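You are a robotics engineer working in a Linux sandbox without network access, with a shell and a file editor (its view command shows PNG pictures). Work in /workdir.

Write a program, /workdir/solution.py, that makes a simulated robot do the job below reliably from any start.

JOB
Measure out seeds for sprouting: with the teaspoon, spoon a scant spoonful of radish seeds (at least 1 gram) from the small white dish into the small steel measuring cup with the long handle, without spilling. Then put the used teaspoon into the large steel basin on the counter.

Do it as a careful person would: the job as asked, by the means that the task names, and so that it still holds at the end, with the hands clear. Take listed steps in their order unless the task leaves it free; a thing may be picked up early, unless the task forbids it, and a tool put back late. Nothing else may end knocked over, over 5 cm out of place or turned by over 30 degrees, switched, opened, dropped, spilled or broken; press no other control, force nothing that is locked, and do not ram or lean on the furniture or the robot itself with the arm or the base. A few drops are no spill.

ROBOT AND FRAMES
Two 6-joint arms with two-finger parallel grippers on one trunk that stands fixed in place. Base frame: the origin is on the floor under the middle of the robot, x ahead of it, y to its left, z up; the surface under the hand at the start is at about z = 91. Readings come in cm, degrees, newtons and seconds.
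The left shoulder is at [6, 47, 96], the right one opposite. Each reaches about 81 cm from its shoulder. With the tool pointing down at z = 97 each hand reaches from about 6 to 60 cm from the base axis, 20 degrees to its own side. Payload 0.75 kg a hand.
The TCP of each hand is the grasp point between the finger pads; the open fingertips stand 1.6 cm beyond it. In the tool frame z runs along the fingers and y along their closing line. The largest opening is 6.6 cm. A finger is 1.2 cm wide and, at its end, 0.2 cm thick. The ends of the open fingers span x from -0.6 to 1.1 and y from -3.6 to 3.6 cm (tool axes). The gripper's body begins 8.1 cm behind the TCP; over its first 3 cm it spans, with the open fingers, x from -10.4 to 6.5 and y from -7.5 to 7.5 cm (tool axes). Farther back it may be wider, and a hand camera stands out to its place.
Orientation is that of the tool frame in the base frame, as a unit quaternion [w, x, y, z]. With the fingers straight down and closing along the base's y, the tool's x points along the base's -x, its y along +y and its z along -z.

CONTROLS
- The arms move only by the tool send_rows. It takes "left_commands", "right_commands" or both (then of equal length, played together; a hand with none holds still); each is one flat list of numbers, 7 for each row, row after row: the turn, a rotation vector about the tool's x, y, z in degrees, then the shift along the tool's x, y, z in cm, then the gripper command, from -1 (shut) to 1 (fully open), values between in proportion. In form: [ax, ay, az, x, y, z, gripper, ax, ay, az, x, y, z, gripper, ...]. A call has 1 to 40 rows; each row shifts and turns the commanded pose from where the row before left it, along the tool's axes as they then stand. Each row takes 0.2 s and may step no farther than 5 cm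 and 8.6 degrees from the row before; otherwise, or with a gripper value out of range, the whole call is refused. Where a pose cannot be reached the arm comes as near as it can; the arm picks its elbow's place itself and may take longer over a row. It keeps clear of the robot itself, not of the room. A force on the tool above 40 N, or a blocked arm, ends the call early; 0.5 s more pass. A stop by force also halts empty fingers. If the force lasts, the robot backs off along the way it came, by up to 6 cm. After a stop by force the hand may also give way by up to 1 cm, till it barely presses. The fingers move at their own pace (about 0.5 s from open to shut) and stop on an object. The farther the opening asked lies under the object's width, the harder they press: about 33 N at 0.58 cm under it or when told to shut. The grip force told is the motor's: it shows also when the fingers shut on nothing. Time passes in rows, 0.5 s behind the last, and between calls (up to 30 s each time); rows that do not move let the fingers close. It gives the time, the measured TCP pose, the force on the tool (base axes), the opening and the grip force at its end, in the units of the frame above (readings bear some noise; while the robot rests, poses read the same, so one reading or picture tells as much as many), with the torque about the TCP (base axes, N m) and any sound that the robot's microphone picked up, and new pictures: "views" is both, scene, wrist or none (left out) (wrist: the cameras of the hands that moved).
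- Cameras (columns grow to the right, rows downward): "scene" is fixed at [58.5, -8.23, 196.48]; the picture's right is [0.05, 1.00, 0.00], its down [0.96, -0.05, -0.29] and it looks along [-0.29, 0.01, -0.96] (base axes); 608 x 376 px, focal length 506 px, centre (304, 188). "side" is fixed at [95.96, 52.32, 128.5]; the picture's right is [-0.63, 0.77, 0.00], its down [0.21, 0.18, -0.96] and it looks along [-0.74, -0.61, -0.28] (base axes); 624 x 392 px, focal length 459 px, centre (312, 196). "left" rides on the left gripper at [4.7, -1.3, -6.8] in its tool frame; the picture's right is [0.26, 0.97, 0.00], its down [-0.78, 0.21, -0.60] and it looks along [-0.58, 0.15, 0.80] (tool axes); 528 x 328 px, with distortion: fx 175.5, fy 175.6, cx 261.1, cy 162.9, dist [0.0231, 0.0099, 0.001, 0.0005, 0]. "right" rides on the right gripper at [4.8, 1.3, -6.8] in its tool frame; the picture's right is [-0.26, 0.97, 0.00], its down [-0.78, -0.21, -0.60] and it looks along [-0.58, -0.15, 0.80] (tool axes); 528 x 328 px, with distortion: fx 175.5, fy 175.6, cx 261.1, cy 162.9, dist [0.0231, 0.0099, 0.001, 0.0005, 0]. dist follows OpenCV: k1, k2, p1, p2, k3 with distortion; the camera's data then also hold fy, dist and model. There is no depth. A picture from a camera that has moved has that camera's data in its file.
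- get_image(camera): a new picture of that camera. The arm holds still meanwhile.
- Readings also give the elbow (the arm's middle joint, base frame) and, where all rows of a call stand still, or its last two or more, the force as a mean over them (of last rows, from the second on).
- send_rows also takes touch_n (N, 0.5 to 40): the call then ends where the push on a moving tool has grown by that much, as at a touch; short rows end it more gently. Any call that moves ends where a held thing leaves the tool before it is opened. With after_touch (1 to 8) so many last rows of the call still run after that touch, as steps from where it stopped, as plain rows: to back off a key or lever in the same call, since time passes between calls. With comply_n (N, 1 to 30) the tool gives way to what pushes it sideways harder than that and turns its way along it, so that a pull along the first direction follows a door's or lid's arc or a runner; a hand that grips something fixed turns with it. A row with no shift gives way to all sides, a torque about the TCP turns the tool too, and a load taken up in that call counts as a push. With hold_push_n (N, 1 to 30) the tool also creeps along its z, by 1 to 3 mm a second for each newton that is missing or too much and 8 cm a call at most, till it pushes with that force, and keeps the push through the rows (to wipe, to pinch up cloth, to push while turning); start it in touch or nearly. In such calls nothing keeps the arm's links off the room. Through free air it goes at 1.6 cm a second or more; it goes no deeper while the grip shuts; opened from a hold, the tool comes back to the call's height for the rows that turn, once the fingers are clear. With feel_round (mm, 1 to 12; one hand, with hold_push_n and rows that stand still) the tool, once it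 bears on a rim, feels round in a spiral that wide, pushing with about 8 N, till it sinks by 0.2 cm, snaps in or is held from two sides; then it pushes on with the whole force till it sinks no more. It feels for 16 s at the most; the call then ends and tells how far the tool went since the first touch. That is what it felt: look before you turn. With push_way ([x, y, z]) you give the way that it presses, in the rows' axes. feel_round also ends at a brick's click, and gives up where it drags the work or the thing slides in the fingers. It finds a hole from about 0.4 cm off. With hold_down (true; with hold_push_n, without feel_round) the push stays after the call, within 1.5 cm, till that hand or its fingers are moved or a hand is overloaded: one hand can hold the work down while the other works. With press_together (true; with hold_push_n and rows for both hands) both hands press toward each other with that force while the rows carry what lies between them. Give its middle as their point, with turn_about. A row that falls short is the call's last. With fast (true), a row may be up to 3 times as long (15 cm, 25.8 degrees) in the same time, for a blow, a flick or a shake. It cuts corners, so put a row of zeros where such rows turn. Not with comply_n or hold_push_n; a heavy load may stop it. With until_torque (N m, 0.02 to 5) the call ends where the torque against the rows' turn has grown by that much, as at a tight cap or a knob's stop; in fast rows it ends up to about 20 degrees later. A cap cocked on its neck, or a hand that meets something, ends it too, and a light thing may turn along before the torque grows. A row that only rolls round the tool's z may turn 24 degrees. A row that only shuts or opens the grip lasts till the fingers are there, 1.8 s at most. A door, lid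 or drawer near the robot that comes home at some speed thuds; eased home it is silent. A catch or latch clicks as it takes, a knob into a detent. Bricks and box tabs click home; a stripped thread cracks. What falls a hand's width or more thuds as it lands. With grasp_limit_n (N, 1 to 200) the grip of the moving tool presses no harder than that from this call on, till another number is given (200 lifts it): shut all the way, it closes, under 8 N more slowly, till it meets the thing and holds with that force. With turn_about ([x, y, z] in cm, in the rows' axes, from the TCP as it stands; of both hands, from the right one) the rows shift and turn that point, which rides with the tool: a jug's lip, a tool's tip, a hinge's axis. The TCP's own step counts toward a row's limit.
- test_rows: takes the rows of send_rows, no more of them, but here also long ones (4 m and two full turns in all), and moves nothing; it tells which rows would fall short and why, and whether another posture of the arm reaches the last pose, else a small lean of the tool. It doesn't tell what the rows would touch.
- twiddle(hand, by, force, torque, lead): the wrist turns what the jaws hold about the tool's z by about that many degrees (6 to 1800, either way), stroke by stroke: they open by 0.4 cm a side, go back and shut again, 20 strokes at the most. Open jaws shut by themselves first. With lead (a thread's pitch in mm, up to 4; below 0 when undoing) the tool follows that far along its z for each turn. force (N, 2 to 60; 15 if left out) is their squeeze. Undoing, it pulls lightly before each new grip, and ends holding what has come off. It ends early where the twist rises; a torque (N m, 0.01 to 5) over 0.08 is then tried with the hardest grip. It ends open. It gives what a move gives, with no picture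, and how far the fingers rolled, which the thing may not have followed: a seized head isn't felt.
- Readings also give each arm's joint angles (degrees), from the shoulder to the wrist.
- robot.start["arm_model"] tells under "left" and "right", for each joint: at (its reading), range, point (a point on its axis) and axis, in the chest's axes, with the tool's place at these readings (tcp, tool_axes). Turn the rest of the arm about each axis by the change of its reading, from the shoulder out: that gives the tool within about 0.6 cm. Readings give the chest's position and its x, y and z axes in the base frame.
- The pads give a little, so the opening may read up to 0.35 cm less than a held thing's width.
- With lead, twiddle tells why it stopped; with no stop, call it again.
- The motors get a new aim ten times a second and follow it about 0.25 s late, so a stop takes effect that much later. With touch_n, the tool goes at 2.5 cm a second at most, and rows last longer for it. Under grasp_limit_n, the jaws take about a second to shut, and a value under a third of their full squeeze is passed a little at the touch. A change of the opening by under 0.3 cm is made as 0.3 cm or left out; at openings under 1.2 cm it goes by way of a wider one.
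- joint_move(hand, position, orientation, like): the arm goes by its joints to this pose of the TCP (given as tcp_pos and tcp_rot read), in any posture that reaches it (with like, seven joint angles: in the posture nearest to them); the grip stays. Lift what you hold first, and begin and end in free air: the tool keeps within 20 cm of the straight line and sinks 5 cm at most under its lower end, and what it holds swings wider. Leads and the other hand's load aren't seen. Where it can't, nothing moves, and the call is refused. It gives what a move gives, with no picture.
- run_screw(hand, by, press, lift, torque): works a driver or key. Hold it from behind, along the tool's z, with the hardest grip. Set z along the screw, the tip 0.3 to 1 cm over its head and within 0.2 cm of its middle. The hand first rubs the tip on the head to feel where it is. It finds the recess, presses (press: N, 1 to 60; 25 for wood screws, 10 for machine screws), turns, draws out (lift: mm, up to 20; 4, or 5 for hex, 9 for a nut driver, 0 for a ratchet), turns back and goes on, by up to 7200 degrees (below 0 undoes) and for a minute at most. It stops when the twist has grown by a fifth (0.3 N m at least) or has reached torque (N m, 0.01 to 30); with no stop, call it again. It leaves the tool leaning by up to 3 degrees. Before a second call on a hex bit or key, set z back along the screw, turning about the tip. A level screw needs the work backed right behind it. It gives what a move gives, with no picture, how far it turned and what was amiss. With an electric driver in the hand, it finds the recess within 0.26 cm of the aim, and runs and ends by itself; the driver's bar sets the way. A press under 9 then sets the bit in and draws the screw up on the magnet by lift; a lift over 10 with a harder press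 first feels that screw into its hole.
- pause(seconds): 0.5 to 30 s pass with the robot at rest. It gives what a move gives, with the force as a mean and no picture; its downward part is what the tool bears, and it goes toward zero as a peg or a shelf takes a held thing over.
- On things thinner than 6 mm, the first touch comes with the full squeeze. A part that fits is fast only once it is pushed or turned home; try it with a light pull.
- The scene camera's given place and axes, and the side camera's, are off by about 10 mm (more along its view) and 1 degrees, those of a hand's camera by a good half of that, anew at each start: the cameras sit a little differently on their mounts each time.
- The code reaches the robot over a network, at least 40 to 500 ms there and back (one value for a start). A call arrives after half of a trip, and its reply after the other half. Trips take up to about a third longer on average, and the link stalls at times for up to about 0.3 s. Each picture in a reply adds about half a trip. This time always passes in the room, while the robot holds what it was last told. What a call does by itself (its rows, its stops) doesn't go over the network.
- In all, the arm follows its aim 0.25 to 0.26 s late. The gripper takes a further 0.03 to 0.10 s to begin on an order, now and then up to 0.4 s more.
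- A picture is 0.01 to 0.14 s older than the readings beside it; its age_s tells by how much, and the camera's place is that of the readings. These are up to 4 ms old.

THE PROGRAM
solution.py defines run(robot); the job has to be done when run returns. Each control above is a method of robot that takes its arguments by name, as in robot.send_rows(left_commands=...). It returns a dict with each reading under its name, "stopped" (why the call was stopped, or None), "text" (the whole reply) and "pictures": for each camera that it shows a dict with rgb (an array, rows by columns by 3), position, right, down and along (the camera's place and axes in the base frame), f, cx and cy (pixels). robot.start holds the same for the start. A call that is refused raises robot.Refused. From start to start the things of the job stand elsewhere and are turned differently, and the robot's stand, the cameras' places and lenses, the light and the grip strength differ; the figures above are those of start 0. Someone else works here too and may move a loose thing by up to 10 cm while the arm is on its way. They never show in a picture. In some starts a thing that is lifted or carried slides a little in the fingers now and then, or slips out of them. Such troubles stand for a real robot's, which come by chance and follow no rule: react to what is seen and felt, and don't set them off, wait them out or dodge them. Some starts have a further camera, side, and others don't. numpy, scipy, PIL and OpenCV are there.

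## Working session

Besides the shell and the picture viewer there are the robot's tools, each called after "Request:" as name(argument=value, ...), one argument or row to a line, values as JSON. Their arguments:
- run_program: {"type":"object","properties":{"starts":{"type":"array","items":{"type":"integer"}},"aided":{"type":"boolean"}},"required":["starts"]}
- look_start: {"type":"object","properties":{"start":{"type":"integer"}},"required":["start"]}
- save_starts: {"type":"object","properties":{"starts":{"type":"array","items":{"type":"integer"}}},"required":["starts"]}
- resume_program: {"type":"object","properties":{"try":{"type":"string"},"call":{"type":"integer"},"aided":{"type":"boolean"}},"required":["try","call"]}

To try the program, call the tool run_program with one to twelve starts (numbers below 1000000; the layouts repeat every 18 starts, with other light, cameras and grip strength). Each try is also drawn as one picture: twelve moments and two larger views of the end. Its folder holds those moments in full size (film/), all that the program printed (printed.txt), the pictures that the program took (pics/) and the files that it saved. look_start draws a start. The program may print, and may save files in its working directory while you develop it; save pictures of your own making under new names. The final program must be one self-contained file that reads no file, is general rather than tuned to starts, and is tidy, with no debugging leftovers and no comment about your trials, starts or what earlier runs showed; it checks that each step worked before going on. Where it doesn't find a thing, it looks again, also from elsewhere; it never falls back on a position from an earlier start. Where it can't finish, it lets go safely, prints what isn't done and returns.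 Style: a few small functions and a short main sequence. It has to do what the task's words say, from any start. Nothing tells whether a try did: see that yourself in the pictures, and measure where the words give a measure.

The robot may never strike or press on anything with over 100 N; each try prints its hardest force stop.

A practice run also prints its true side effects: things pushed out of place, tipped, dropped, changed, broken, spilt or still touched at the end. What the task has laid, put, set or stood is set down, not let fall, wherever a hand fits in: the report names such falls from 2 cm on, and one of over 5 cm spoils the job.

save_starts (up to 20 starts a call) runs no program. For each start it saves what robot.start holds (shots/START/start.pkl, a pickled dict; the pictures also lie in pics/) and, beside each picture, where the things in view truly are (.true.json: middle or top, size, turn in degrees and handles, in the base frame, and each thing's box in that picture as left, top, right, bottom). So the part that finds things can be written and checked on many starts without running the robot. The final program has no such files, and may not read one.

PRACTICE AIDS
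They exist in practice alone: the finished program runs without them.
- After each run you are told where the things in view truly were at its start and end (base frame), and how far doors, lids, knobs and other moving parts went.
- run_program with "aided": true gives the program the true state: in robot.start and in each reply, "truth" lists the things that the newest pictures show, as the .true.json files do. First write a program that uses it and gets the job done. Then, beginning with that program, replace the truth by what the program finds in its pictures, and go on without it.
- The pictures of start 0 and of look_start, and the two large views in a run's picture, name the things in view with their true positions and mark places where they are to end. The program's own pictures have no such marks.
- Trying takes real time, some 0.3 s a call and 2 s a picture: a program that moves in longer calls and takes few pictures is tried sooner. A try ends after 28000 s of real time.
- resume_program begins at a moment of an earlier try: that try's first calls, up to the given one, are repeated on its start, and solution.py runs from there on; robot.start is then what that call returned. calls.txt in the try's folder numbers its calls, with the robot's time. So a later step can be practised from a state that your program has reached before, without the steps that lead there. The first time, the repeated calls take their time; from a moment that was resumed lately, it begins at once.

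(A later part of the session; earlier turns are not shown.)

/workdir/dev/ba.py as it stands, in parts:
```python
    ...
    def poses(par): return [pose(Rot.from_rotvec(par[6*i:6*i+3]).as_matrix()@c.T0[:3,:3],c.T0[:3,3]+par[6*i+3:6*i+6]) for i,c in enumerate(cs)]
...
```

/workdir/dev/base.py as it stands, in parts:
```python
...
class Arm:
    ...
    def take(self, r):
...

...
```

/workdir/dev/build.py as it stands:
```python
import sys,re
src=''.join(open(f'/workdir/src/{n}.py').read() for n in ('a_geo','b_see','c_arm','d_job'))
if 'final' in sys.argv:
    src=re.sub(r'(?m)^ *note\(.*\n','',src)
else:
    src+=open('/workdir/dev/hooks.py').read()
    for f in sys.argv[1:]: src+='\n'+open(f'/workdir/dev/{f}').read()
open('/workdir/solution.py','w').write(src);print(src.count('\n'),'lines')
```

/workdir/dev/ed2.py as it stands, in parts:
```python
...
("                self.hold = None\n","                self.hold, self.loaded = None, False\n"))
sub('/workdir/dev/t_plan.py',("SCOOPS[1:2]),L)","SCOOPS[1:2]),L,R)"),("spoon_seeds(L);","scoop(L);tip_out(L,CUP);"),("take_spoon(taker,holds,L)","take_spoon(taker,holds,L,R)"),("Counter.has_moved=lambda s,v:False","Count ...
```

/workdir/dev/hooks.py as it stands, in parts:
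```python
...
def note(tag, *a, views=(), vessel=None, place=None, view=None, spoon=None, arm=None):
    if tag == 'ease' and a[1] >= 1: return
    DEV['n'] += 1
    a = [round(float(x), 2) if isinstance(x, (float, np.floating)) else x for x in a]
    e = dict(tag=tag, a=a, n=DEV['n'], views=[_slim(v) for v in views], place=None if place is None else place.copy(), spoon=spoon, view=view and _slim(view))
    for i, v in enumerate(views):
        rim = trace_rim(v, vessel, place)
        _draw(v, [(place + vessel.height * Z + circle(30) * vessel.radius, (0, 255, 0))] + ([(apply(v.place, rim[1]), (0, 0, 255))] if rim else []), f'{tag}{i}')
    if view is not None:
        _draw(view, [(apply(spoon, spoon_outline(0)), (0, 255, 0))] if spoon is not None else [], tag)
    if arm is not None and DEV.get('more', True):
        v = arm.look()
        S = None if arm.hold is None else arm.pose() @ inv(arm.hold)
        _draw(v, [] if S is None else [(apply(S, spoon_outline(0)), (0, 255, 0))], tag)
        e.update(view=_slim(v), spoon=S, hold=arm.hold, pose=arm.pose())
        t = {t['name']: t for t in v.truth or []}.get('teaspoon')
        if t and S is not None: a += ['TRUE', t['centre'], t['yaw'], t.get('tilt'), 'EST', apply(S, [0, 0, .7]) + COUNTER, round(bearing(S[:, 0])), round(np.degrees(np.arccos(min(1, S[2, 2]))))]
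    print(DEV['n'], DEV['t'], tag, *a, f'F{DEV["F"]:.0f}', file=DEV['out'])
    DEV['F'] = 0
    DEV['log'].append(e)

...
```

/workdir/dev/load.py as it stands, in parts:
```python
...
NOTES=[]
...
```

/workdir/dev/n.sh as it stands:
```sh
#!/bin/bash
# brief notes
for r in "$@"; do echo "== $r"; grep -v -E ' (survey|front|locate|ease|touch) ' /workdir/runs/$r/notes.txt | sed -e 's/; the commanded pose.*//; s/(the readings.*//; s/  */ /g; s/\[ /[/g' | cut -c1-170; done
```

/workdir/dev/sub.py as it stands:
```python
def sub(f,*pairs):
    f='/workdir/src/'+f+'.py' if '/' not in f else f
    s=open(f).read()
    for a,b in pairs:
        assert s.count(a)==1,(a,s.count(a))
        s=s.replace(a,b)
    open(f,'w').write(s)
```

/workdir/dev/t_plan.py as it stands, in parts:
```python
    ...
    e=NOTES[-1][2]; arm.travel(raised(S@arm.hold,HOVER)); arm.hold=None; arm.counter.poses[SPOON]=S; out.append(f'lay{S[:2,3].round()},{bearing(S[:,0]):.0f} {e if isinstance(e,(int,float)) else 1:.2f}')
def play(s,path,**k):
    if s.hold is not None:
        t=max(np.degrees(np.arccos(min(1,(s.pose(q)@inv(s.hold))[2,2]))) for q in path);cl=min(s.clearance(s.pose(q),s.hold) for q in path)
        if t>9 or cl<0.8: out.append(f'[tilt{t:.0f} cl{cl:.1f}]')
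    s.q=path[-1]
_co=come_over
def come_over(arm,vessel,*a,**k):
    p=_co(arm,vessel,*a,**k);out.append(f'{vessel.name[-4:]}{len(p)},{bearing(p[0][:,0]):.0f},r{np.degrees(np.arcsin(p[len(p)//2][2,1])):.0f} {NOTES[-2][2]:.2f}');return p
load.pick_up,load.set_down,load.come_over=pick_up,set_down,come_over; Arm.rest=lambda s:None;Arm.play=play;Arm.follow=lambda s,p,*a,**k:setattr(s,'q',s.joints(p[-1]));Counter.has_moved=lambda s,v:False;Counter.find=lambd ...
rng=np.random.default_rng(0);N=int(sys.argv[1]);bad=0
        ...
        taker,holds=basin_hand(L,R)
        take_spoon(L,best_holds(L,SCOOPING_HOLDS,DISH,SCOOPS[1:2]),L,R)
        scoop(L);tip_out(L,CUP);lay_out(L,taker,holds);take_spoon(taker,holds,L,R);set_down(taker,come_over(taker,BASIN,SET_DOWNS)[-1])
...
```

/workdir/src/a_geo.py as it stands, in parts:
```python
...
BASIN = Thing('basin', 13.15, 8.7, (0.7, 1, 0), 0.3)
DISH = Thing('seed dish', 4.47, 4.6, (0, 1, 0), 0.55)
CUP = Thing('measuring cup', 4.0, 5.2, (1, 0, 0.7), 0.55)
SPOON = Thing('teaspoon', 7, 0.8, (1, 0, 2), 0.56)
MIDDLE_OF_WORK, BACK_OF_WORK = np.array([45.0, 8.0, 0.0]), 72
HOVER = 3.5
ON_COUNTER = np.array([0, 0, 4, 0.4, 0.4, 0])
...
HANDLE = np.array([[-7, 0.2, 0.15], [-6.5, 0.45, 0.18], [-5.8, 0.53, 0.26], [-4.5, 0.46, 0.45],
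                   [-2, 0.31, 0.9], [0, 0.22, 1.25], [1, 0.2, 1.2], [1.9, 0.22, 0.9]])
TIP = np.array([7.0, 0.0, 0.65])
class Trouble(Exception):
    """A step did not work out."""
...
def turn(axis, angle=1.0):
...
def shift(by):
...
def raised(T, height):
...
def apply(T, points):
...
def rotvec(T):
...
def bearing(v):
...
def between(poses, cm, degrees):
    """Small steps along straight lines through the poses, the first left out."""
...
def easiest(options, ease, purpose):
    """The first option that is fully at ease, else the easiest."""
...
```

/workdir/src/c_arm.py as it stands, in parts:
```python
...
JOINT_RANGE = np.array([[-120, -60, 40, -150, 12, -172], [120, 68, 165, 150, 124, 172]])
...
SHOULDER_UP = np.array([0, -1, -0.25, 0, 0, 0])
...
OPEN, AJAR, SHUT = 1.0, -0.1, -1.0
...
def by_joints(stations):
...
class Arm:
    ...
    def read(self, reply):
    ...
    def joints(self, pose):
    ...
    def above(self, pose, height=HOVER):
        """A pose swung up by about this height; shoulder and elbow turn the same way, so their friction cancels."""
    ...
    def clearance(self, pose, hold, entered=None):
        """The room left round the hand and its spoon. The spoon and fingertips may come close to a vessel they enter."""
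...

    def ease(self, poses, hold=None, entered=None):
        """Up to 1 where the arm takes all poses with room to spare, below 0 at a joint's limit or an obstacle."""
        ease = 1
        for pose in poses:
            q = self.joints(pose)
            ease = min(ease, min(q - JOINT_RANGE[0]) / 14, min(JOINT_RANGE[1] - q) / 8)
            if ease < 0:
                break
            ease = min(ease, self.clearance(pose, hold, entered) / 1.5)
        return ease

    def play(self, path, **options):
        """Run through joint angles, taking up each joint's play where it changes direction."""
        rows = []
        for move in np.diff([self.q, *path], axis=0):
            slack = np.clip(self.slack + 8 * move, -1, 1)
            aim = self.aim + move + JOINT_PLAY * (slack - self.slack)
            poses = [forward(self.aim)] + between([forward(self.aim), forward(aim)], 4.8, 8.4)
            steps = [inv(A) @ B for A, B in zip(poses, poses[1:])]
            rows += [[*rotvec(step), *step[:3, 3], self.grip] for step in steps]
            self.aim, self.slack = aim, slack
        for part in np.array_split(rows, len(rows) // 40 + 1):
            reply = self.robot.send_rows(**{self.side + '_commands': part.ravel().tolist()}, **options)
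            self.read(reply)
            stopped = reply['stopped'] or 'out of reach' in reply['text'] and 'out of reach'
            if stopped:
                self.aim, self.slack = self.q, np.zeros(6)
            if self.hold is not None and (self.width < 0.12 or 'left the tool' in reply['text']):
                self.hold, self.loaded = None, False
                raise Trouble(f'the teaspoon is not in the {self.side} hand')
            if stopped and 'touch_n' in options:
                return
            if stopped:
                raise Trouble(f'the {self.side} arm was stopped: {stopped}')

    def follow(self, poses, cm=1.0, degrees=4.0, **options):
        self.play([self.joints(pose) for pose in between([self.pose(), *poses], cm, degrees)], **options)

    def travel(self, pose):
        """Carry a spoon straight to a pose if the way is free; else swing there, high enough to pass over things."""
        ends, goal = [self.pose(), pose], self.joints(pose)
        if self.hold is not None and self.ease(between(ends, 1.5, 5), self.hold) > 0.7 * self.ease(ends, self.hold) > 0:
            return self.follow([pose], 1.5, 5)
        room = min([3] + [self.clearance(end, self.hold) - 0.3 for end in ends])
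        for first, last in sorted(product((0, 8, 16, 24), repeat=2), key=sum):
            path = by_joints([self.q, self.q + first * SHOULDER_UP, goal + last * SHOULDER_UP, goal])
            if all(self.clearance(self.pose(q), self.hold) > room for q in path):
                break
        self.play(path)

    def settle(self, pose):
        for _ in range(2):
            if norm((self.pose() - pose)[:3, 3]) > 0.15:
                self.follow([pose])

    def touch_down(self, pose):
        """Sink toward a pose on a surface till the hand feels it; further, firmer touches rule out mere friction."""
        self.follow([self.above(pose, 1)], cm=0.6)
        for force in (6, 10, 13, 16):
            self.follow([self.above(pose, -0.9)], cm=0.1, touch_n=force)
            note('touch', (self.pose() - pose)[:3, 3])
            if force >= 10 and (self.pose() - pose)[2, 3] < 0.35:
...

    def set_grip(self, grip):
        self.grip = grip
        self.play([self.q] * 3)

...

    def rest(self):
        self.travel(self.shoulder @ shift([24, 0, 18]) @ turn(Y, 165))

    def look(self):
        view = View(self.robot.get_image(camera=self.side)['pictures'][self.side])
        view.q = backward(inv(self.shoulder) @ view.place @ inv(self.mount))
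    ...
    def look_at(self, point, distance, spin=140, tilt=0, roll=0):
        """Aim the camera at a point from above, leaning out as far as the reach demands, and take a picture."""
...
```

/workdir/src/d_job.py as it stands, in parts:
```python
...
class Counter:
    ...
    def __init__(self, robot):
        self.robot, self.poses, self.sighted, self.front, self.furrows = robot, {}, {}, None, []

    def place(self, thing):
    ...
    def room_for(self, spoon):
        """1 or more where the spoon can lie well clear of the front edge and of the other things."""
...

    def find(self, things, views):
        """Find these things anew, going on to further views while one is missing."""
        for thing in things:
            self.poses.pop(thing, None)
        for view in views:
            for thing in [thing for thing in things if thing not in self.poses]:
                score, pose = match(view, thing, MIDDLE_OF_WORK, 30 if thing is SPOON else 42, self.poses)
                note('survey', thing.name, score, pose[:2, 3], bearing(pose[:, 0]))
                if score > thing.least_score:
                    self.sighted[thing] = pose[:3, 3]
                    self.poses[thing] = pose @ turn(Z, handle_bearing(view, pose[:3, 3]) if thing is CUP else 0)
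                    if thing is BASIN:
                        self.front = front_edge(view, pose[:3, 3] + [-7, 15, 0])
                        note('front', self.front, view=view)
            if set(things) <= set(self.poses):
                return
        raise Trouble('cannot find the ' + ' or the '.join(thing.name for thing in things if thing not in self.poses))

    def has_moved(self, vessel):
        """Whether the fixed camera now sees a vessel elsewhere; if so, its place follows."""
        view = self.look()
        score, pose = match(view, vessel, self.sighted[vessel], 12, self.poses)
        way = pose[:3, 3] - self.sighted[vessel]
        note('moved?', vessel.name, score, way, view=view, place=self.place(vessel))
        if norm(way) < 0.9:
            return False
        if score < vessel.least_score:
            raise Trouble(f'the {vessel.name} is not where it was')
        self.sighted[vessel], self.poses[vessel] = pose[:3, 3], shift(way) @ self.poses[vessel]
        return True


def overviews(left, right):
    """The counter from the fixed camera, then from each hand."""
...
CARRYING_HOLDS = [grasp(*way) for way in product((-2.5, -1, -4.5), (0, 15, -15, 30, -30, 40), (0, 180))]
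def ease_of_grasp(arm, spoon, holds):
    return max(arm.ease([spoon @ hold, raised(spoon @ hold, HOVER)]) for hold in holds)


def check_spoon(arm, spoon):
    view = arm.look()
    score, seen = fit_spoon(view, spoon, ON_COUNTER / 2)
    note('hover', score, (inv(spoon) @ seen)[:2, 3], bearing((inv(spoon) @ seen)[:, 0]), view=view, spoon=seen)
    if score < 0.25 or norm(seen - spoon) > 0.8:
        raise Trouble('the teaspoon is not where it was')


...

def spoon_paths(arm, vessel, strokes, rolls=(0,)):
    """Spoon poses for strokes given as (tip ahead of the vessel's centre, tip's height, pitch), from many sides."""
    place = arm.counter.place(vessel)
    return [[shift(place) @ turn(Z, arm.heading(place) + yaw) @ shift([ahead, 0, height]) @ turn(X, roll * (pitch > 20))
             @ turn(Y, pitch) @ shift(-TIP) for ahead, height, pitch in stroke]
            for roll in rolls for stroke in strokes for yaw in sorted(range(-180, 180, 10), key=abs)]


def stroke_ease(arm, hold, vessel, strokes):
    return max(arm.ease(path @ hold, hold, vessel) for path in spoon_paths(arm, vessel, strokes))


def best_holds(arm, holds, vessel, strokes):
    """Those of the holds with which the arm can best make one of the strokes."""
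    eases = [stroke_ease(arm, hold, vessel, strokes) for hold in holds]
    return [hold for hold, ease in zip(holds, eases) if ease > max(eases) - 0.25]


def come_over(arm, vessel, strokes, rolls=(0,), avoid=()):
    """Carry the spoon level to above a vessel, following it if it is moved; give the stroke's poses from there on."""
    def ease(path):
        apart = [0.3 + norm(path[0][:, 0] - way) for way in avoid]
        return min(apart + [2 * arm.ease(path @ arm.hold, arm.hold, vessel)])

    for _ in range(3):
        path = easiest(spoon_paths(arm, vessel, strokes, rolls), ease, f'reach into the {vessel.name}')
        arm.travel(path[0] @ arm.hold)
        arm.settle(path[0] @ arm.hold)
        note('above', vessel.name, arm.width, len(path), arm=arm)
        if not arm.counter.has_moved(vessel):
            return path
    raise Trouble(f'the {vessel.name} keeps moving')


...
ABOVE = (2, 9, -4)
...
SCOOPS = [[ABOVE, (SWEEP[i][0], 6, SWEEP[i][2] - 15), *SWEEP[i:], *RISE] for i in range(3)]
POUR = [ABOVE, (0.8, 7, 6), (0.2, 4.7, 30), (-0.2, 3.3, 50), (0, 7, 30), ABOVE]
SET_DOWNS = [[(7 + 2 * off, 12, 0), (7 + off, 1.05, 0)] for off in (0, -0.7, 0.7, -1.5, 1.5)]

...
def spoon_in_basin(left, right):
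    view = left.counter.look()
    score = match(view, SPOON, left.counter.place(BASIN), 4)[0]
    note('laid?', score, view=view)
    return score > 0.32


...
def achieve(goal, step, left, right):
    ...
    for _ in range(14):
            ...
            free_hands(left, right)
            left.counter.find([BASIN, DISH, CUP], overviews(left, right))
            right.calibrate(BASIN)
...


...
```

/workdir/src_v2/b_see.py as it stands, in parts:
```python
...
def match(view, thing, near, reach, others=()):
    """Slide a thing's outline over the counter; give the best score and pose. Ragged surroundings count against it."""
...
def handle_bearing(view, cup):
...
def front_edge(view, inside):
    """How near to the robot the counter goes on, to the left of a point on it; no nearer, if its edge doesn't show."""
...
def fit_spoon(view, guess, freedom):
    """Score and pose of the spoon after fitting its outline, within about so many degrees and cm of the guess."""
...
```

```bash
cd /workdir/dev && cat > ed3.py <<'E'
from sub import sub
def cut(f,a,b,new):
    f=f'/workdir/src/{f}.py';s=open(f).read();i,j=s.index(a),s.index(b);open(f,'w').write(s[:i]+new+s[j:])
cut('c_arm','    def ease(self','    def play(','''    def ease(self, poses, hold=None, entered=None):
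        """Up to 1 where the arm takes all poses with room to spare, 0 at a joint's limit or an obstacle."""
        ease = 1
        for pose in poses:
            q = self.joints(pose)
            ease = min(ease, min(q - JOINT_RANGE[0]) / 18, min(JOINT_RANGE[1] - q) / 8)
            if ease <= 0:
                return 0
            ease = min(ease, np.interp(self.clearance(pose, hold, entered), (-0.7, 0.15, 1.5), (0, 0.1, 1)))
        return ease

''')
cut('c_arm','        for part in np.array_split','    def set_grip(','''        for part in np.array_split(rows, len(rows) // 40 + 1):
            reply = self.robot.send_rows(**{self.side + '_commands': part.ravel().tolist()})
            self.read(reply)
            stopped = reply['stopped'] or 'out of reach' in reply['text'] and 'out of reach'
            if stopped:
                self.aim, self.slack = self.q, np.zeros(6)
            if self.hold is not None and (self.width < 0.12 or 'left the tool' in reply['text']):
                self.hold, self.loaded, self.counter.spoon_fell = None, False, True
                raise Trouble(f'the teaspoon slipped from the {self.side} hand')
            if stopped:
                raise Trouble(f'the {self.side} arm did not arrive: {stopped}')

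    def follow(self, poses, cm=1.0, degrees=4.0):
        self.play([self.joints(pose) for pose in between([self.pose(), *poses], cm, degrees)])

    def travel(self, pose):
        """Carry a spoon straight to a pose if the way is free; else swing there, high enough to pass over things."""
        def room(poses):
            return np.array([min(self.clearance(raised(at, -sag), self.hold) for at in poses) for sag in (0, 2.5)])

        ends, goal = [self.pose(), pose], self.joints(pose)
        line, needed = between(ends, 1.5, 5), np.minimum(room(ends) - 0.3, 3)
        if self.loaded or self.hold is not None and self.ease(line) > 0.7 * self.ease(ends) and all(room(line) > needed):
            return self.follow([pose], 1.5, 5)
        for first, last in sorted(product((0, 6, 12, 18, 26), repeat=2), key=sum):
            path = by_joints([self.q, self.q + first * SHOULDER_UP, goal + last * SHOULDER_UP, goal])
            if all(room([self.pose(q) for q in path]) > needed):
                break
        note('travel', first, last, needed, room([self.pose(q) for q in path]))
        self.play(path)

    def settle(self, pose):
        """Travel to a pose and make good what the soft joints fall short by."""
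        self.travel(pose)
        for _ in range(2):
            if norm((self.pose() - pose)[:3, 3]) > 0.15:
                self.follow([pose])

    def touch_down(self, pose):
        """Sink to a pose on a surface, aiming a little below it, which the soft joints turn into a light touch."""
        self.follow([self.above(pose, 1)], cm=0.6)
        note('near', (self.pose() - self.above(pose, 1))[:3, 3])
        self.follow([self.above(pose, -0.5)], cm=0.2)
        note('touch', (self.pose() - pose)[:3, 3])

''')
sub('c_arm',("def play(self, path, **options):","def play(self, path):"))
cut('d_job','    def find(self','    def has_moved','''    def find_vessels(self, views):
        """Find the vessels anew, going on to further views while one is missing."""
        self.poses = {SPOON: self.poses[SPOON]}
        for view in views:
            for vessel in [vessel for vessel in VESSELS if vessel not in self.poses]:
                score, pose = match(view, vessel, MIDDLE_OF_WORK, 42, self.poses)
                note('survey', vessel.name, score, pose[:2, 3])
                if score > vessel.least_score:
                    self.sighted[vessel] = pose[:3, 3]
                    self.poses[vessel] = pose @ turn(Z, handle_bearing(view, pose[:3, 3]) if vessel is CUP else 0)
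            if len(self.poses) > len(VESSELS):
                self.front = front_edge(view, self.place(BASIN) + [-7, 15, 0])
                note('front', self.front)
                return
        raise Trouble('cannot find the ' + ' or the '.join(vessel.name for vessel in VESSELS if vessel not in self.poses))

''')
cut('d_job','def check_spoon','def spoon_paths','''def locate_spoon(arm, near):
    """Whether a close look shows the spoon near a place; if so, its pose is corrected."""
    view = arm.look_at(near, 19)
    score, spoon = fit_spoon(view, match(view, SPOON, near, 3)[1], ON_COUNTER)
    note('spoon', arm.side, score, spoon[:3, 3], bearing(spoon[:, 0]), view=view, spoon=spoon)
    if score > SPOON.least_score:
        arm.counter.poses[SPOON] = spoon
    return score > SPOON.least_score


def find_spoon(*arms):
    """Check the likeliest spot closely: round where the spoon last lay, in the basin, anywhere on the counter."""
    counter = arms[0].counter
    for view in overviews(*arms):
        for near, reach, others in ((counter.place(SPOON) * [1, 1, 0], 14, counter.poses),
                                    (counter.place(BASIN) + BASIN_FLOOR * Z, 4, ()), (MIDDLE_OF_WORK, 30, counter.poses)):
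            score, spoon = match(view, SPOON, near, reach, others)
            note('sought', reach, score, spoon[:2, 3], bearing(spoon[:, 0]), view=view, spoon=spoon)
            nearer = min(arms, key=lambda arm: norm((arm.shoulder - spoon)[:3, 3]))
            if score > 0.32 and locate_spoon(nearer, spoon[:3, 3]):
                return counter.poses[SPOON]
            nearer.rest()
    raise Trouble('cannot find the teaspoon')


def hover_over_spoon(arm, holds):
    """Bring the open fingers above the spoon, looking twice if it seems gone by then; give the hold to take."""
    spoon = arm.counter.poses[SPOON]
    hold = easiest(holds, lambda hold: ease_of_grasp(arm, spoon, [hold]), 'grasp the teaspoon')
    for _ in range(2):
        if not locate_spoon(arm, spoon[:3, 3]) or norm((arm.counter.poses[SPOON] - spoon) * [7, 0, 0, 1]) > 2.5:
            raise Trouble('the teaspoon is not where it was')
        arm.grip = AJAR
        arm.settle(arm.above(arm.counter.poses[SPOON] @ hold))
        view = arm.look()
        score, seen = fit_spoon(view, arm.counter.poses[SPOON], ON_COUNTER / 2)
        note('hover', score, (inv(spoon) @ seen)[:2, 3], bearing((inv(spoon) @ seen)[:, 0]), view=view, spoon=seen)
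        if score > 0.45:
            break
    return hold


def pick_up(arm, holds):
    hold = hover_over_spoon(arm, holds)
    spoon = arm.counter.poses[SPOON]
    arm.touch_down(spoon @ hold)
    if (arm.pose() - spoon @ hold)[2, 3] > 0.8:
        raise Trouble('something keeps the fingers from the teaspoon')
    arm.set_grip(SHUT)
    measured, width = inv(spoon) @ arm.pose(), arm.width
    note('width', width, 2 * np.interp(apply(measured, 1.6 * Z)[0], *HANDLE[:, :2].T))
    if abs(width - 2 * np.interp(apply(measured, 1.6 * Z)[0], *HANDLE[:, :2].T)) > 0.27:
        arm.set_grip(AJAR)
        raise Trouble("the fingers missed the teaspoon's handle")
    arm.hold = shift((measured - hold)[:3, 3] * [1, 0, 1]) @ hold @ turn(Y, rotvec(inv(hold) @ measured)[1])
    note('grasped', arm.side, arm.width, (measured - hold)[:3, 3], rotvec(measured @ inv(hold)), arm=arm)
    arm.follow([arm.above(arm.pose(), HOVER + 0.5)])
    note('lifted', arm.width, arm=arm)
    if abs(arm.width - width) > 0.035:
        set_down(arm, spoon)
        raise Trouble('the teaspoon turned in the fingers')


def set_down(arm, spoon):
    arm.travel(arm.above(spoon @ arm.hold))
    note('over', arm.width, arm=arm)
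    arm.touch_down(spoon @ arm.hold)
    note('down', arm.width, (arm.pose() - spoon @ arm.hold)[:3, 3], arm=arm)
    arm.hold, arm.counter.poses[SPOON], arm.counter.spoon_fell = None, spoon, False
    arm.set_grip(AJAR)
    arm.follow([arm.above(arm.pose())])


def lay_out(arm, taker, holds):
    """Lay the held spoon on the counter, toward the taker, where that can get it by one of the holds."""
    def ease(spoon):
        room = arm.counter.room_for(spoon)
        if room > 0:
            room = min(room, ease_of_grasp(arm, spoon, [arm.hold]))
        return min(room, ease_of_grasp(taker, spoon, holds)) if room > 0 else 0

    toward = arm.pose() + (taker.shoulder - arm.shoulder) / 2
    spots = product(arm.counter.front + np.arange(2, 24, 1.5), np.arange(-14, 24, 1.5), range(-180, 180, 15))
    spoons = sorted((shift([x, y]) @ turn(Z, yaw) for x, y, yaw in spots), key=lambda s: norm(s @ arm.hold - toward))
    set_down(arm, easiest(spoons, ease, 'lay the teaspoon out'))


def take_spoon(arm, holds, *arms):
    """Get the spoon into this hand by one of the holds; if it lies badly for that, either arm first lays it out."""
    spoon = find_spoon(*arms)
    if ease_of_grasp(arm, spoon, holds) < 0.25:
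        helper = max(arms, key=lambda helper: ease_of_grasp(helper, spoon, CARRYING_HOLDS))
        make_way(helper, arms)
        pick_up(helper, CARRYING_HOLDS)
        lay_out(helper, arm, holds)
    make_way(arm, arms)
    pick_up(arm, holds)


def make_way(worker, arms):
    for arm in set(arms) - {worker}:
        arm.rest()


''')
sub('d_job',
("        self.robot, self.poses, self.sighted, self.front, self.furrows = robot, {}, {}, None, []\n",
 "        self.robot, self.poses, self.sighted, self.front = robot, {SPOON: shift(MIDDLE_OF_WORK - 7 * X)}, {}, None\n        self.furrows, self.spoon_fell = [], False\n"),
("turn(X, roll * (pitch > 20))","turn(X, roll * max(pitch, 0) / 60)"),
("        arm.travel(path[0] @ arm.hold)\n",""),
("(-0.2, 3.3, 50), (0, 7, 30), ABOVE]","(-0.3, 3.2, 48), (-0.4, 2.8, 62), (-0.3, 3.2, 48), (0, 7, 30), ABOVE]"),
("[(7 + 2 * off, 12, 0), (7 + off, 1.05, 0)]","[(7 + 2 * off, 14.5, 0), (7 + off, BASIN_FLOOR + TIP[2], 0)]"),
("left.counter.find([BASIN, DISH, CUP], overviews(left, right))","left.counter.find_vessels(overviews(left, right))"),
("    return score > 0.32\n","    return score > 0.32 and not left.counter.spoon_fell\n"),
)
sub('a_geo',("(1, 0, 2), 0.56)\n","(1, 0, 2), 0.45)\nVESSELS, BASIN_FLOOR = (BASIN, DISH, CUP), 0.4\n"))
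sub('c_arm',("""    def rest(self):
        self.travel(self.shoulder @ shift([24, 0, 18]) @ turn(Y, 165))
""","""    def rest(self):
        aside = self.shoulder @ shift([24, 0, 18]) @ turn(Y, 165)
        if norm(self.pose() - aside) > 4:
            self.travel(aside)
"""))
sub('/workdir/dev/hooks.py',("    if tag == 'ease' and a[1] >= 1: return\n","    if tag == 'ease' and a[1] >= 1 or tag == 'travel' and all(a[3] > a[2]): return\n"))
sub('/workdir/dev/t_plan.py',("Counter.find=lambda *a:None","load.find_spoon=lambda a,b:a.counter.poses[SPOON]"),("{NOTES[-2][2]:.2f}","{[n for n in NOTES if n[0]==\"ease\"][-1][2]:.2f}"))
E
python3 ed3.py; sed -i 's/(survey|front|locate|ease|touch)/(survey|front|locate|ease|near|width|calibrate)/' n.sh; time python3 t_plan.py 18 | sed 's/ 6.59//'
```

```text
0 lpick(-3.2,25) 0.99 | [tilt22 cl2.1] | dish12,-92 1.10 |  cup8,-74 1.23 | [tilt9 cl3.1] | lay[30.  2.],-90 | rpick(-4.5,30f) | [tilt15 cl2.9] | asin2,-60 1.38 | lay[ 44. -15.],-60 7s
1 lpick(-3.2,35) 0.85 | [tilt11 cl3.6] | dish11,-44 1.49 |  cup8,-28 1.03 | [tilt15 cl3.0] | lay[30.  6.],-90 | rpick(-4.5,30f) | [tilt15 cl3.5] | asin2,-68 1.46 | lay[ 44. -13.],-68 6s
2 lpick(-3.2,30) 0.85 | [tilt12 cl3.1] | dish11,-29 2.00 |  cup8,-87 1.17 | lay[35.  8.],-90 | rpick(-2.5,40f) | [tilt15 cl2.8] | asin2,-82 1.31 | lay[ 49. -12.],-82 6s
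3 lpick(-3.2,40) | [tilt11 cl2.0] | dish11,-44 1.19 |  cup8,-52,r16 1.76 | [tilt10 cl3.1] | lay[35. -0.],-90 | rpick(-4.5,30f) | [tilt15 cl2.7] | asin2,-86 1.55 | lay[ 49. -18.],-86 5s
4 lpick(-2.5,0) | lay[37.  6.],-90 | lpick(-3.2,48) | [tilt11 cl3.6] | dish11,-61 1.49 |  cup8,-42,r16 2.00 | [tilt11 cl3.2] | lay[35. -0.],-90 | rpick(-4.5,30f) | [tilt15 cl2.7] | asin2,-86 1.55 | lay[ 49. -18.],-86 5s
5 lpick(-1.0,40f) 0.09 | [tilt10 cl2.7] | lay[38. 14.],-105 | lpick(-3.2,40) | [tilt19 cl2.2] | dish12,-45 1.09 |  cup8,-18 1.38 | lay[30.  6.],-90 | rpick(-4.5,30f) | [tilt15 cl3.5] | asin2,-68 1.46 | lay[ 44. -13.],-68 7s
6 lpick(-3.2,44) | [tilt11 cl3.6] | dish11,-64 1.64 |  cup8,-34 1.38 | [tilt11 cl3.2] | lay[30. -0.],-90 | rpick(-2.5,15f) | [tilt15 cl3.4] | asin2,-43 1.25 | lay[ 44. -18.],-43 6s
7 lpick(-3.2,35) 0.55 | [tilt11 cl3.6] | dish11,-26 1.45 |  cup8,-61 1.23 | [tilt9 cl3.7] | lay[34. 10.],-90 0.50 | rpick(-4.5,40f) 0.50 | asin2,-127 1.20 | lay[51. -6.],-127 5s
8 lpick(-3.2,25) 0.60 | [tilt24 cl3.0] | dish12,10 1.01 |  cup8,-74 1.23 | [tilt15 cl2.8] | lay[32.  8.],-105 | rpick(-4.5,40f) | [tilt15 cl3.0] | asin2,-13 1.76 | lay[ 36. -16.],-13 7s
9 lpick(-3.2,25) 0.93 | [tilt11 cl1.8] | dish12,-35 1.88 |  cup8,-68 1.90 | [tilt9 cl3.0] | lay[33.  8.],-105 | rpick(-4.5,40f) | [tilt15 cl3.4] | asin2,-58 1.50 | lay[ 44. -13.],-58 7s
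10 lpick(-2.5,0) 0.40 | lay[43.  8.],-30 | lpick(-3.2,35) | [tilt11 cl3.5] | dish12,-29 1.35 |  cup8,-61 1.23 | [tilt9 cl3.8] | lay[35. 12.],-105 0.69 | rpick(-2.5,40f) 0.75 | [tilt15 cl2.7] | asin2,-57 1.51 | lay[ 43. -12.],-57 8s
11 lpick(-3.2,44) | [tilt15 cl3.6] | dish11,-62 1.79 |  cup8,-28 1.51 | [tilt11 cl2.9] | lay[32.  8.],-105 | rpick(-4.5,40f) | [tilt15 cl1.9] | asin2,-12 1.47 | lay[ 36. -14.],-12 7s
12 lpick(-2.5,0) | lay[38. 10.],0 | lpick(-3.2,40) | [tilt19 cl3.1] | dish12,-43 1.07 |  cup8,-18 1.38 | [tilt19 cl3.4] | lay[32.  8.],-90 | rpick(-4.5,40f) | [tilt15 cl2.0] | asin2,-56 1.67 | lay[ 42. -12.],-56 6s
13 lpick(-2.5,0) | lay[35.  8.],-105 | lpick(-3.2,35) | [tilt19 cl2.2] | dish11,-38 1.43 |  cup8,-28 1.03 | [tilt11 cl3.3] | lay[30.  6.],-90 | rpick(-4.5,30f) | [tilt15 cl3.5] | asin2,-68 1.46 | lay[ 44. -13.],-68 6s
14 lpick(-3.2,40) | [tilt19 cl3.3] | dish10,-33 0.24 |  cup8,-65,r16 1.61 | [tilt9 cl2.1] | lay[39.  7.],-90 0.43 | rpick(-4.5,40f) 0.43 | asin2,-71 1.71 | lay[ 46. -14.],-71 6s
15 lpick(-3.2,48) | dish11,-67 1.52 |  cup8,-34 1.04 | [tilt19 cl3.0] | lay[33.  2.],-105 | rpick(-4.5,30f) | [tilt17 cl3.3] | asin2,1 1.69 | lay[ 36. -20.],1 7s
16 lpick(-3.2,30) 0.93 | [tilt12 cl3.6] | dish11,-41 2.00 |  cup8,-58 1.65 | [tilt15 cl2.8] | lay[32.  7.],-105 | rpick(-4.5,40f) | [tilt15 cl2.1] | asin2,-15 1.64 | lay[ 37. -16.],-15 6s
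17 lpick(-2.5,0) 0.40 | lay[43. 16.],-60 | lpick(-3.2,35) | dish11,-29 1.48 |  cup8,-61 1.23 | [tilt15 cl3.0] | lay[40. 24.],-105 | lpick(-4.5,40f) | [tilt23 cl3.7] | asin2,123 | lay[40. -5.],123 3s
0 of 18
real	1m51.871s
user	1m47.813s
sys	0m0.213s
```

```bash
cd /workdir/dev && cat > ed4.py <<'E'
from sub import sub
sub('d_job',("""    return max(arm.ease(path @ hold, hold, vessel) for path in spoon_paths(arm, vessel, strokes))
""","""    return np.mean([max(arm.ease(path @ hold, hold, vessel) for path in spoon_paths(arm, vessel, [stroke]))
                    for stroke in strokes])
"""),("SCOOPS[1:2]","SCOOPS[1:]"),("max(eases) - 0.25]","max(eases) * 0.7]"),("if ease > max(eases)","if ease >= max(eases)"))
sub('/workdir/dev/t_plan.py',("SCOOPS[1:2]","SCOOPS[1:]"),("if t>9 or cl<0.8","if t>(9 if s.loaded else 28) or cl<1.5"))
E
python3 ed4.py; python3 t_plan.py 18 | sed 's/ 6.59//'; cd ..; python3 dev/mont.py pics/m.png 2 1.2 shots/{0,7,14,6}/pics/000_scene.png; python3 dev/build.py
```

```text
0 lpick(-3.2,25) 0.99 | dish12,-92 1.10 |  cup8,-74 1.23 | lay[30.  2.],-90 | rpick(-4.5,30f) | asin2,-60 1.38 | lay[ 44. -15.],-60 6s
1 lpick(-3.2,30) | dish10,-44 2.00 |  cup8,-58 1.65 | lay[30.  6.],-90 | rpick(-4.5,30f) | asin2,-68 1.46 | lay[ 44. -13.],-68 6s
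2 lpick(-3.2,25) | dish11,-29 1.49 |  cup8,-87 1.08 | lay[35.  7.],-90 | rpick(-4.5,40f) | asin2,-82 1.20 | lay[ 49. -13.],-82 6s
3 lpick(-3.2,40) | dish11,-44 1.19 |  cup8,-52,r16 1.76 | lay[35. -0.],-90 | rpick(-4.5,30f) | asin2,-86 1.55 | lay[ 49. -18.],-86 5s
4 lpick(-2.5,0) | lay[37.  6.],-90 | lpick(-3.2,44) | dish10,-61 1.98 |  cup8,-42,r16 1.60 | lay[35. -0.],-90 | rpick(-4.5,30f) | asin2,-86 1.55 | lay[ 49. -18.],-86 5s
5 lpick(-1.0,40f) 0.09 | lay[38. 14.],-105 | lpick(-3.2,40) | dish12,-45 1.09 |  cup8,-18 1.38 | lay[30.  6.],-90 | rpick(-4.5,30f) | asin2,-68 1.46 | lay[ 44. -13.],-68 7s
6 lpick(-3.2,40) | dish11,-54 1.07 |  cup8,-24 1.29 | lay[30. -0.],-90 | rpick(-2.5,15f) | asin2,-43 1.25 | lay[ 44. -18.],-43 7s
7 lpick(-3.2,30) 0.94 | dish11,-26 1.45 |  cup8,-71 1.32 | lay[34. 10.],-90 0.50 | rpick(-4.5,40f) 0.50 | asin2,-127 1.20 | lay[51. -6.],-127 5s
8 lpick(-3.2,25) 0.60 | dish12,10 1.01 |  cup8,-74 1.23 | lay[32.  8.],-105 | rpick(-4.5,40f) | asin2,-13 1.76 | lay[ 36. -16.],-13 8s
9 lpick(-3.2,25) 0.93 | dish12,-35 1.88 |  cup8,-68 1.90 | lay[33.  8.],-105 | rpick(-4.5,40f) | asin2,-58 1.50 | lay[ 44. -13.],-58 6s
10 lpick(-2.5,0) 0.40 | lay[43.  8.],-30 | lpick(-3.2,35) | dish12,-29 1.35 |  cup8,-61 1.23 | lay[35.  8.],-90 0.66 | rpick(-4.5,40f) 0.66 | asin2,-57 1.52 | lay[ 43. -12.],-57 7s
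11 lpick(-3.2,40) | dish11,-52 1.22 |  cup8,-18 1.38 | lay[32.  8.],-105 | rpick(-4.5,40f) | asin2,-12 1.47 | lay[ 36. -14.],-12 7s
12 lpick(-2.5,0) | lay[38. 10.],0 | lpick(-3.2,40) | dish12,-43 1.07 |  cup8,-18 1.38 | lay[32.  8.],-90 | rpick(-4.5,40f) | asin2,-56 1.67 | lay[ 42. -12.],-56 6s
13 lpick(-3.2,25) 0.45 | dish10,-38 2.00 |  cup8,-68 1.90 | lay[33.  8.],-105 | rpick(-4.5,40f) | asin2,-58 1.50 | lay[ 44. -13.],-58 6s
14 lpick(-3.2,48) | dish10,-53 1.63 |  cup8,-45,r16 1.29 | lay[39.  7.],-90 0.43 | rpick(-4.5,40f) 0.43 | asin2,-71 1.71 | lay[ 46. -14.],-71 6s
15 lpick(-3.2,44) | dish10,-67 2.00 |  cup8,-34 1.38 | lay[33.  2.],-105 | rpick(-4.5,30f) | asin2,1 1.69 | lay[ 36. -20.],1 7s
16 lpick(-3.2,25) | dish11,-41 1.29 |  cup8,-68 1.90 | lay[32.  7.],-105 | rpick(-4.5,40f) | asin2,-15 1.64 | lay[ 37. -16.],-15 7s
17 lpick(-2.5,0) 0.40 | lay[44. 14.],-45 | lpick(-3.2,30) | dish11,-29 1.02 |  cup8,-71 1.32 | NO WAY TO LAY THE TEASPOON OUT 6s
1 of 18
878 lines
```

View /workdir/pics/m.png

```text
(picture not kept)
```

```bash
cd /workdir/dev && cat >> sub.py <<'E'
def cut(f,a,b,new):
    f=f'/workdir/src/{f}.py';s=open(f).read();i,j=s.index(a),s.index(b);open(f,'w').write(s[:i]+new+s[j:])
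E
cat > ed5.py <<'E'
from sub import *
cut('d_job','def stroke_ease','def come_over','''def best_holds(arm, holds, vessel, strokes):
    """Those of the holds that best suit the first of the strokes that the arm can make."""
    for stroke in strokes:
        paths = spoon_paths(arm, vessel, [stroke])
        eases = [max(arm.ease(path @ hold, hold, vessel) for path in paths) for hold in holds]
        if max(eases) > 0.25:
            return [hold for hold, ease in zip(holds, eases) if ease > 0.6 * max(eases)]
    return []


''')
sub('d_job',("for hold in holds)\n\n\ndef locate_spoon","for hold in holds)\n\n\ndef locate_spoon"),
("    spoon = find_spoon(*arms)\n","    if not holds:\n        raise Trouble('the vessel is out of reach')\n    spoon = find_spoon(*arms)\n"))
E
python3 ed5.py; python3 t_plan.py 18 | sed 's/ 6.59//'; cd ..; python3 dev/build.py
```

```text
879 linesTraceback (most recent call last):
  File "/workdir/dev/t_plan.py", line 34, in <module>
    taker,holds=basin_hand(L,R)
                ~~~~~~~~~~^^^^^
  File "<string>", line 744, in basin_hand
NameError: name 'stroke_ease' is not defined
```

```bash
cd /workdir/dev && python3 -c "
from sub import *
sub('d_job',('[hold for hold in CARRYING_HOLDS if stroke_ease(left, hold, BASIN, SET_DOWNS) > 0.4]','best_holds(left, CARRYING_HOLDS, BASIN, SET_DOWNS)'))"; python3 t_plan.py 18 | sed 's/ 6.59//'; cd ..; python3 dev/build.py
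```

```text
0 lpick(-3.2,25) 0.99 | dish12,-92 1.10 |  cup8,-74 1.23 | lay[30.  2.],-90 | rpick(-4.5,30f) | asin2,-60 1.38 | lay[ 44. -15.],-60 3s
1 lpick(-3.2,35) 0.85 | dish11,-44 1.49 |  cup8,-28 1.03 | lay[30.  6.],-90 | rpick(-4.5,30f) | asin2,-68 1.46 | lay[ 44. -13.],-68 2s
2 lpick(-3.2,25) | dish11,-29 1.49 |  cup8,-87 1.08 | lay[35.  7.],-90 | rpick(-4.5,40f) | asin2,-82 1.20 | lay[ 49. -13.],-82 4s
3 lpick(-3.2,40) | dish11,-44 1.19 |  cup8,-52,r16 1.76 | lay[35. -0.],-90 | rpick(-4.5,30f) | asin2,-86 1.55 | lay[ 49. -18.],-86 2s
4 lpick(-2.5,0) | lay[37.  6.],-90 | lpick(-3.2,48) | dish11,-61 1.49 |  cup8,-42,r16 2.00 | lay[35. -0.],-90 | rpick(-4.5,30f) | asin2,-86 1.55 | lay[ 49. -18.],-86 2s
5 lpick(-1.0,40f) 0.09 | lay[38. 14.],-105 | lpick(-3.2,40) | dish12,-45 1.09 |  cup8,-18 1.38 | lay[30.  6.],-90 | rpick(-4.5,30f) | asin2,-68 1.46 | lay[ 44. -13.],-68 4s
6 lpick(-3.2,44) | dish11,-64 1.64 |  cup8,-34 1.38 | lay[30. -0.],-90 | rpick(-2.5,15f) | asin2,-43 1.25 | lay[ 44. -18.],-43 3s
7 lpick(-3.2,30) 0.94 | dish11,-26 1.45 |  cup8,-71 1.32 | lay[37. 12.],-135 0.41 | rpick(-2.5,40f) 0.44 | asin2,-117 0.93 | lay[51. -6.],-117 3s
8 lpick(-3.2,25) 0.60 | dish12,10 1.01 |  cup8,-74 1.23 | lay[32.  8.],-105 | rpick(-4.5,40f) | asin2,-13 1.76 | lay[ 36. -16.],-13 4s
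9 lpick(-3.2,25) 0.93 | dish12,-35 1.88 |  cup8,-68 1.90 | lay[33.  8.],-105 | rpick(-4.5,40f) | asin2,-58 1.50 | lay[ 44. -13.],-58 4s
10 lpick(-2.5,0) 0.40 | lay[43.  8.],-30 | lpick(-3.2,35) | dish12,-29 1.35 |  cup8,-61 1.23 | lay[35.  8.],-90 0.66 | rpick(-4.5,40f) 0.66 | asin2,-57 1.52 | lay[ 43. -12.],-57 5s
11 lpick(-3.2,40) | dish11,-52 1.22 |  cup8,-18 1.38 | lay[32.  8.],-105 | rpick(-4.5,40f) | asin2,-12 1.47 | lay[ 36. -14.],-12 3s
12 lpick(-2.5,0) | lay[38. 10.],0 | lpick(-3.2,40) | dish12,-43 1.07 |  cup8,-18 1.38 | lay[32.  8.],-90 | rpick(-4.5,40f) | asin2,-56 1.67 | lay[ 42. -12.],-56 4s
13 lpick(-2.5,0) | lay[35.  8.],-105 | lpick(-3.2,35) | dish11,-38 1.43 |  cup8,-28 1.03 | lay[30.  6.],-90 | rpick(-4.5,30f) | asin2,-68 1.46 | lay[ 44. -13.],-68 3s
14 lpick(-3.2,48) | dish10,-53 1.63 |  cup8,-45,r16 1.29 | lay[39.  7.],-90 0.43 | rpick(-4.5,40f) 0.43 | asin2,-71 1.71 | lay[ 46. -14.],-71 4s
15 lpick(-3.2,48) | dish11,-67 1.52 |  cup8,-34 1.04 | lay[33.  2.],-105 | rpick(-4.5,30f) | asin2,1 1.69 | lay[ 36. -20.],1 3s
16 lpick(-3.2,25) | dish11,-41 1.29 |  cup8,-68 1.90 | lay[32.  7.],-105 | rpick(-4.5,40f) | asin2,-15 1.64 | lay[ 37. -16.],-15 3s
17 lpick(-2.5,0) 0.40 | lay[43. 16.],-60 | lpick(-3.2,35) | dish11,-29 1.48 |  cup8,-61 1.23 | lay[40. 24.],-105 | lpick(-4.5,40f) | asin2,123 | lay[40. -5.],123 2s
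0 of 18
879 lines
```

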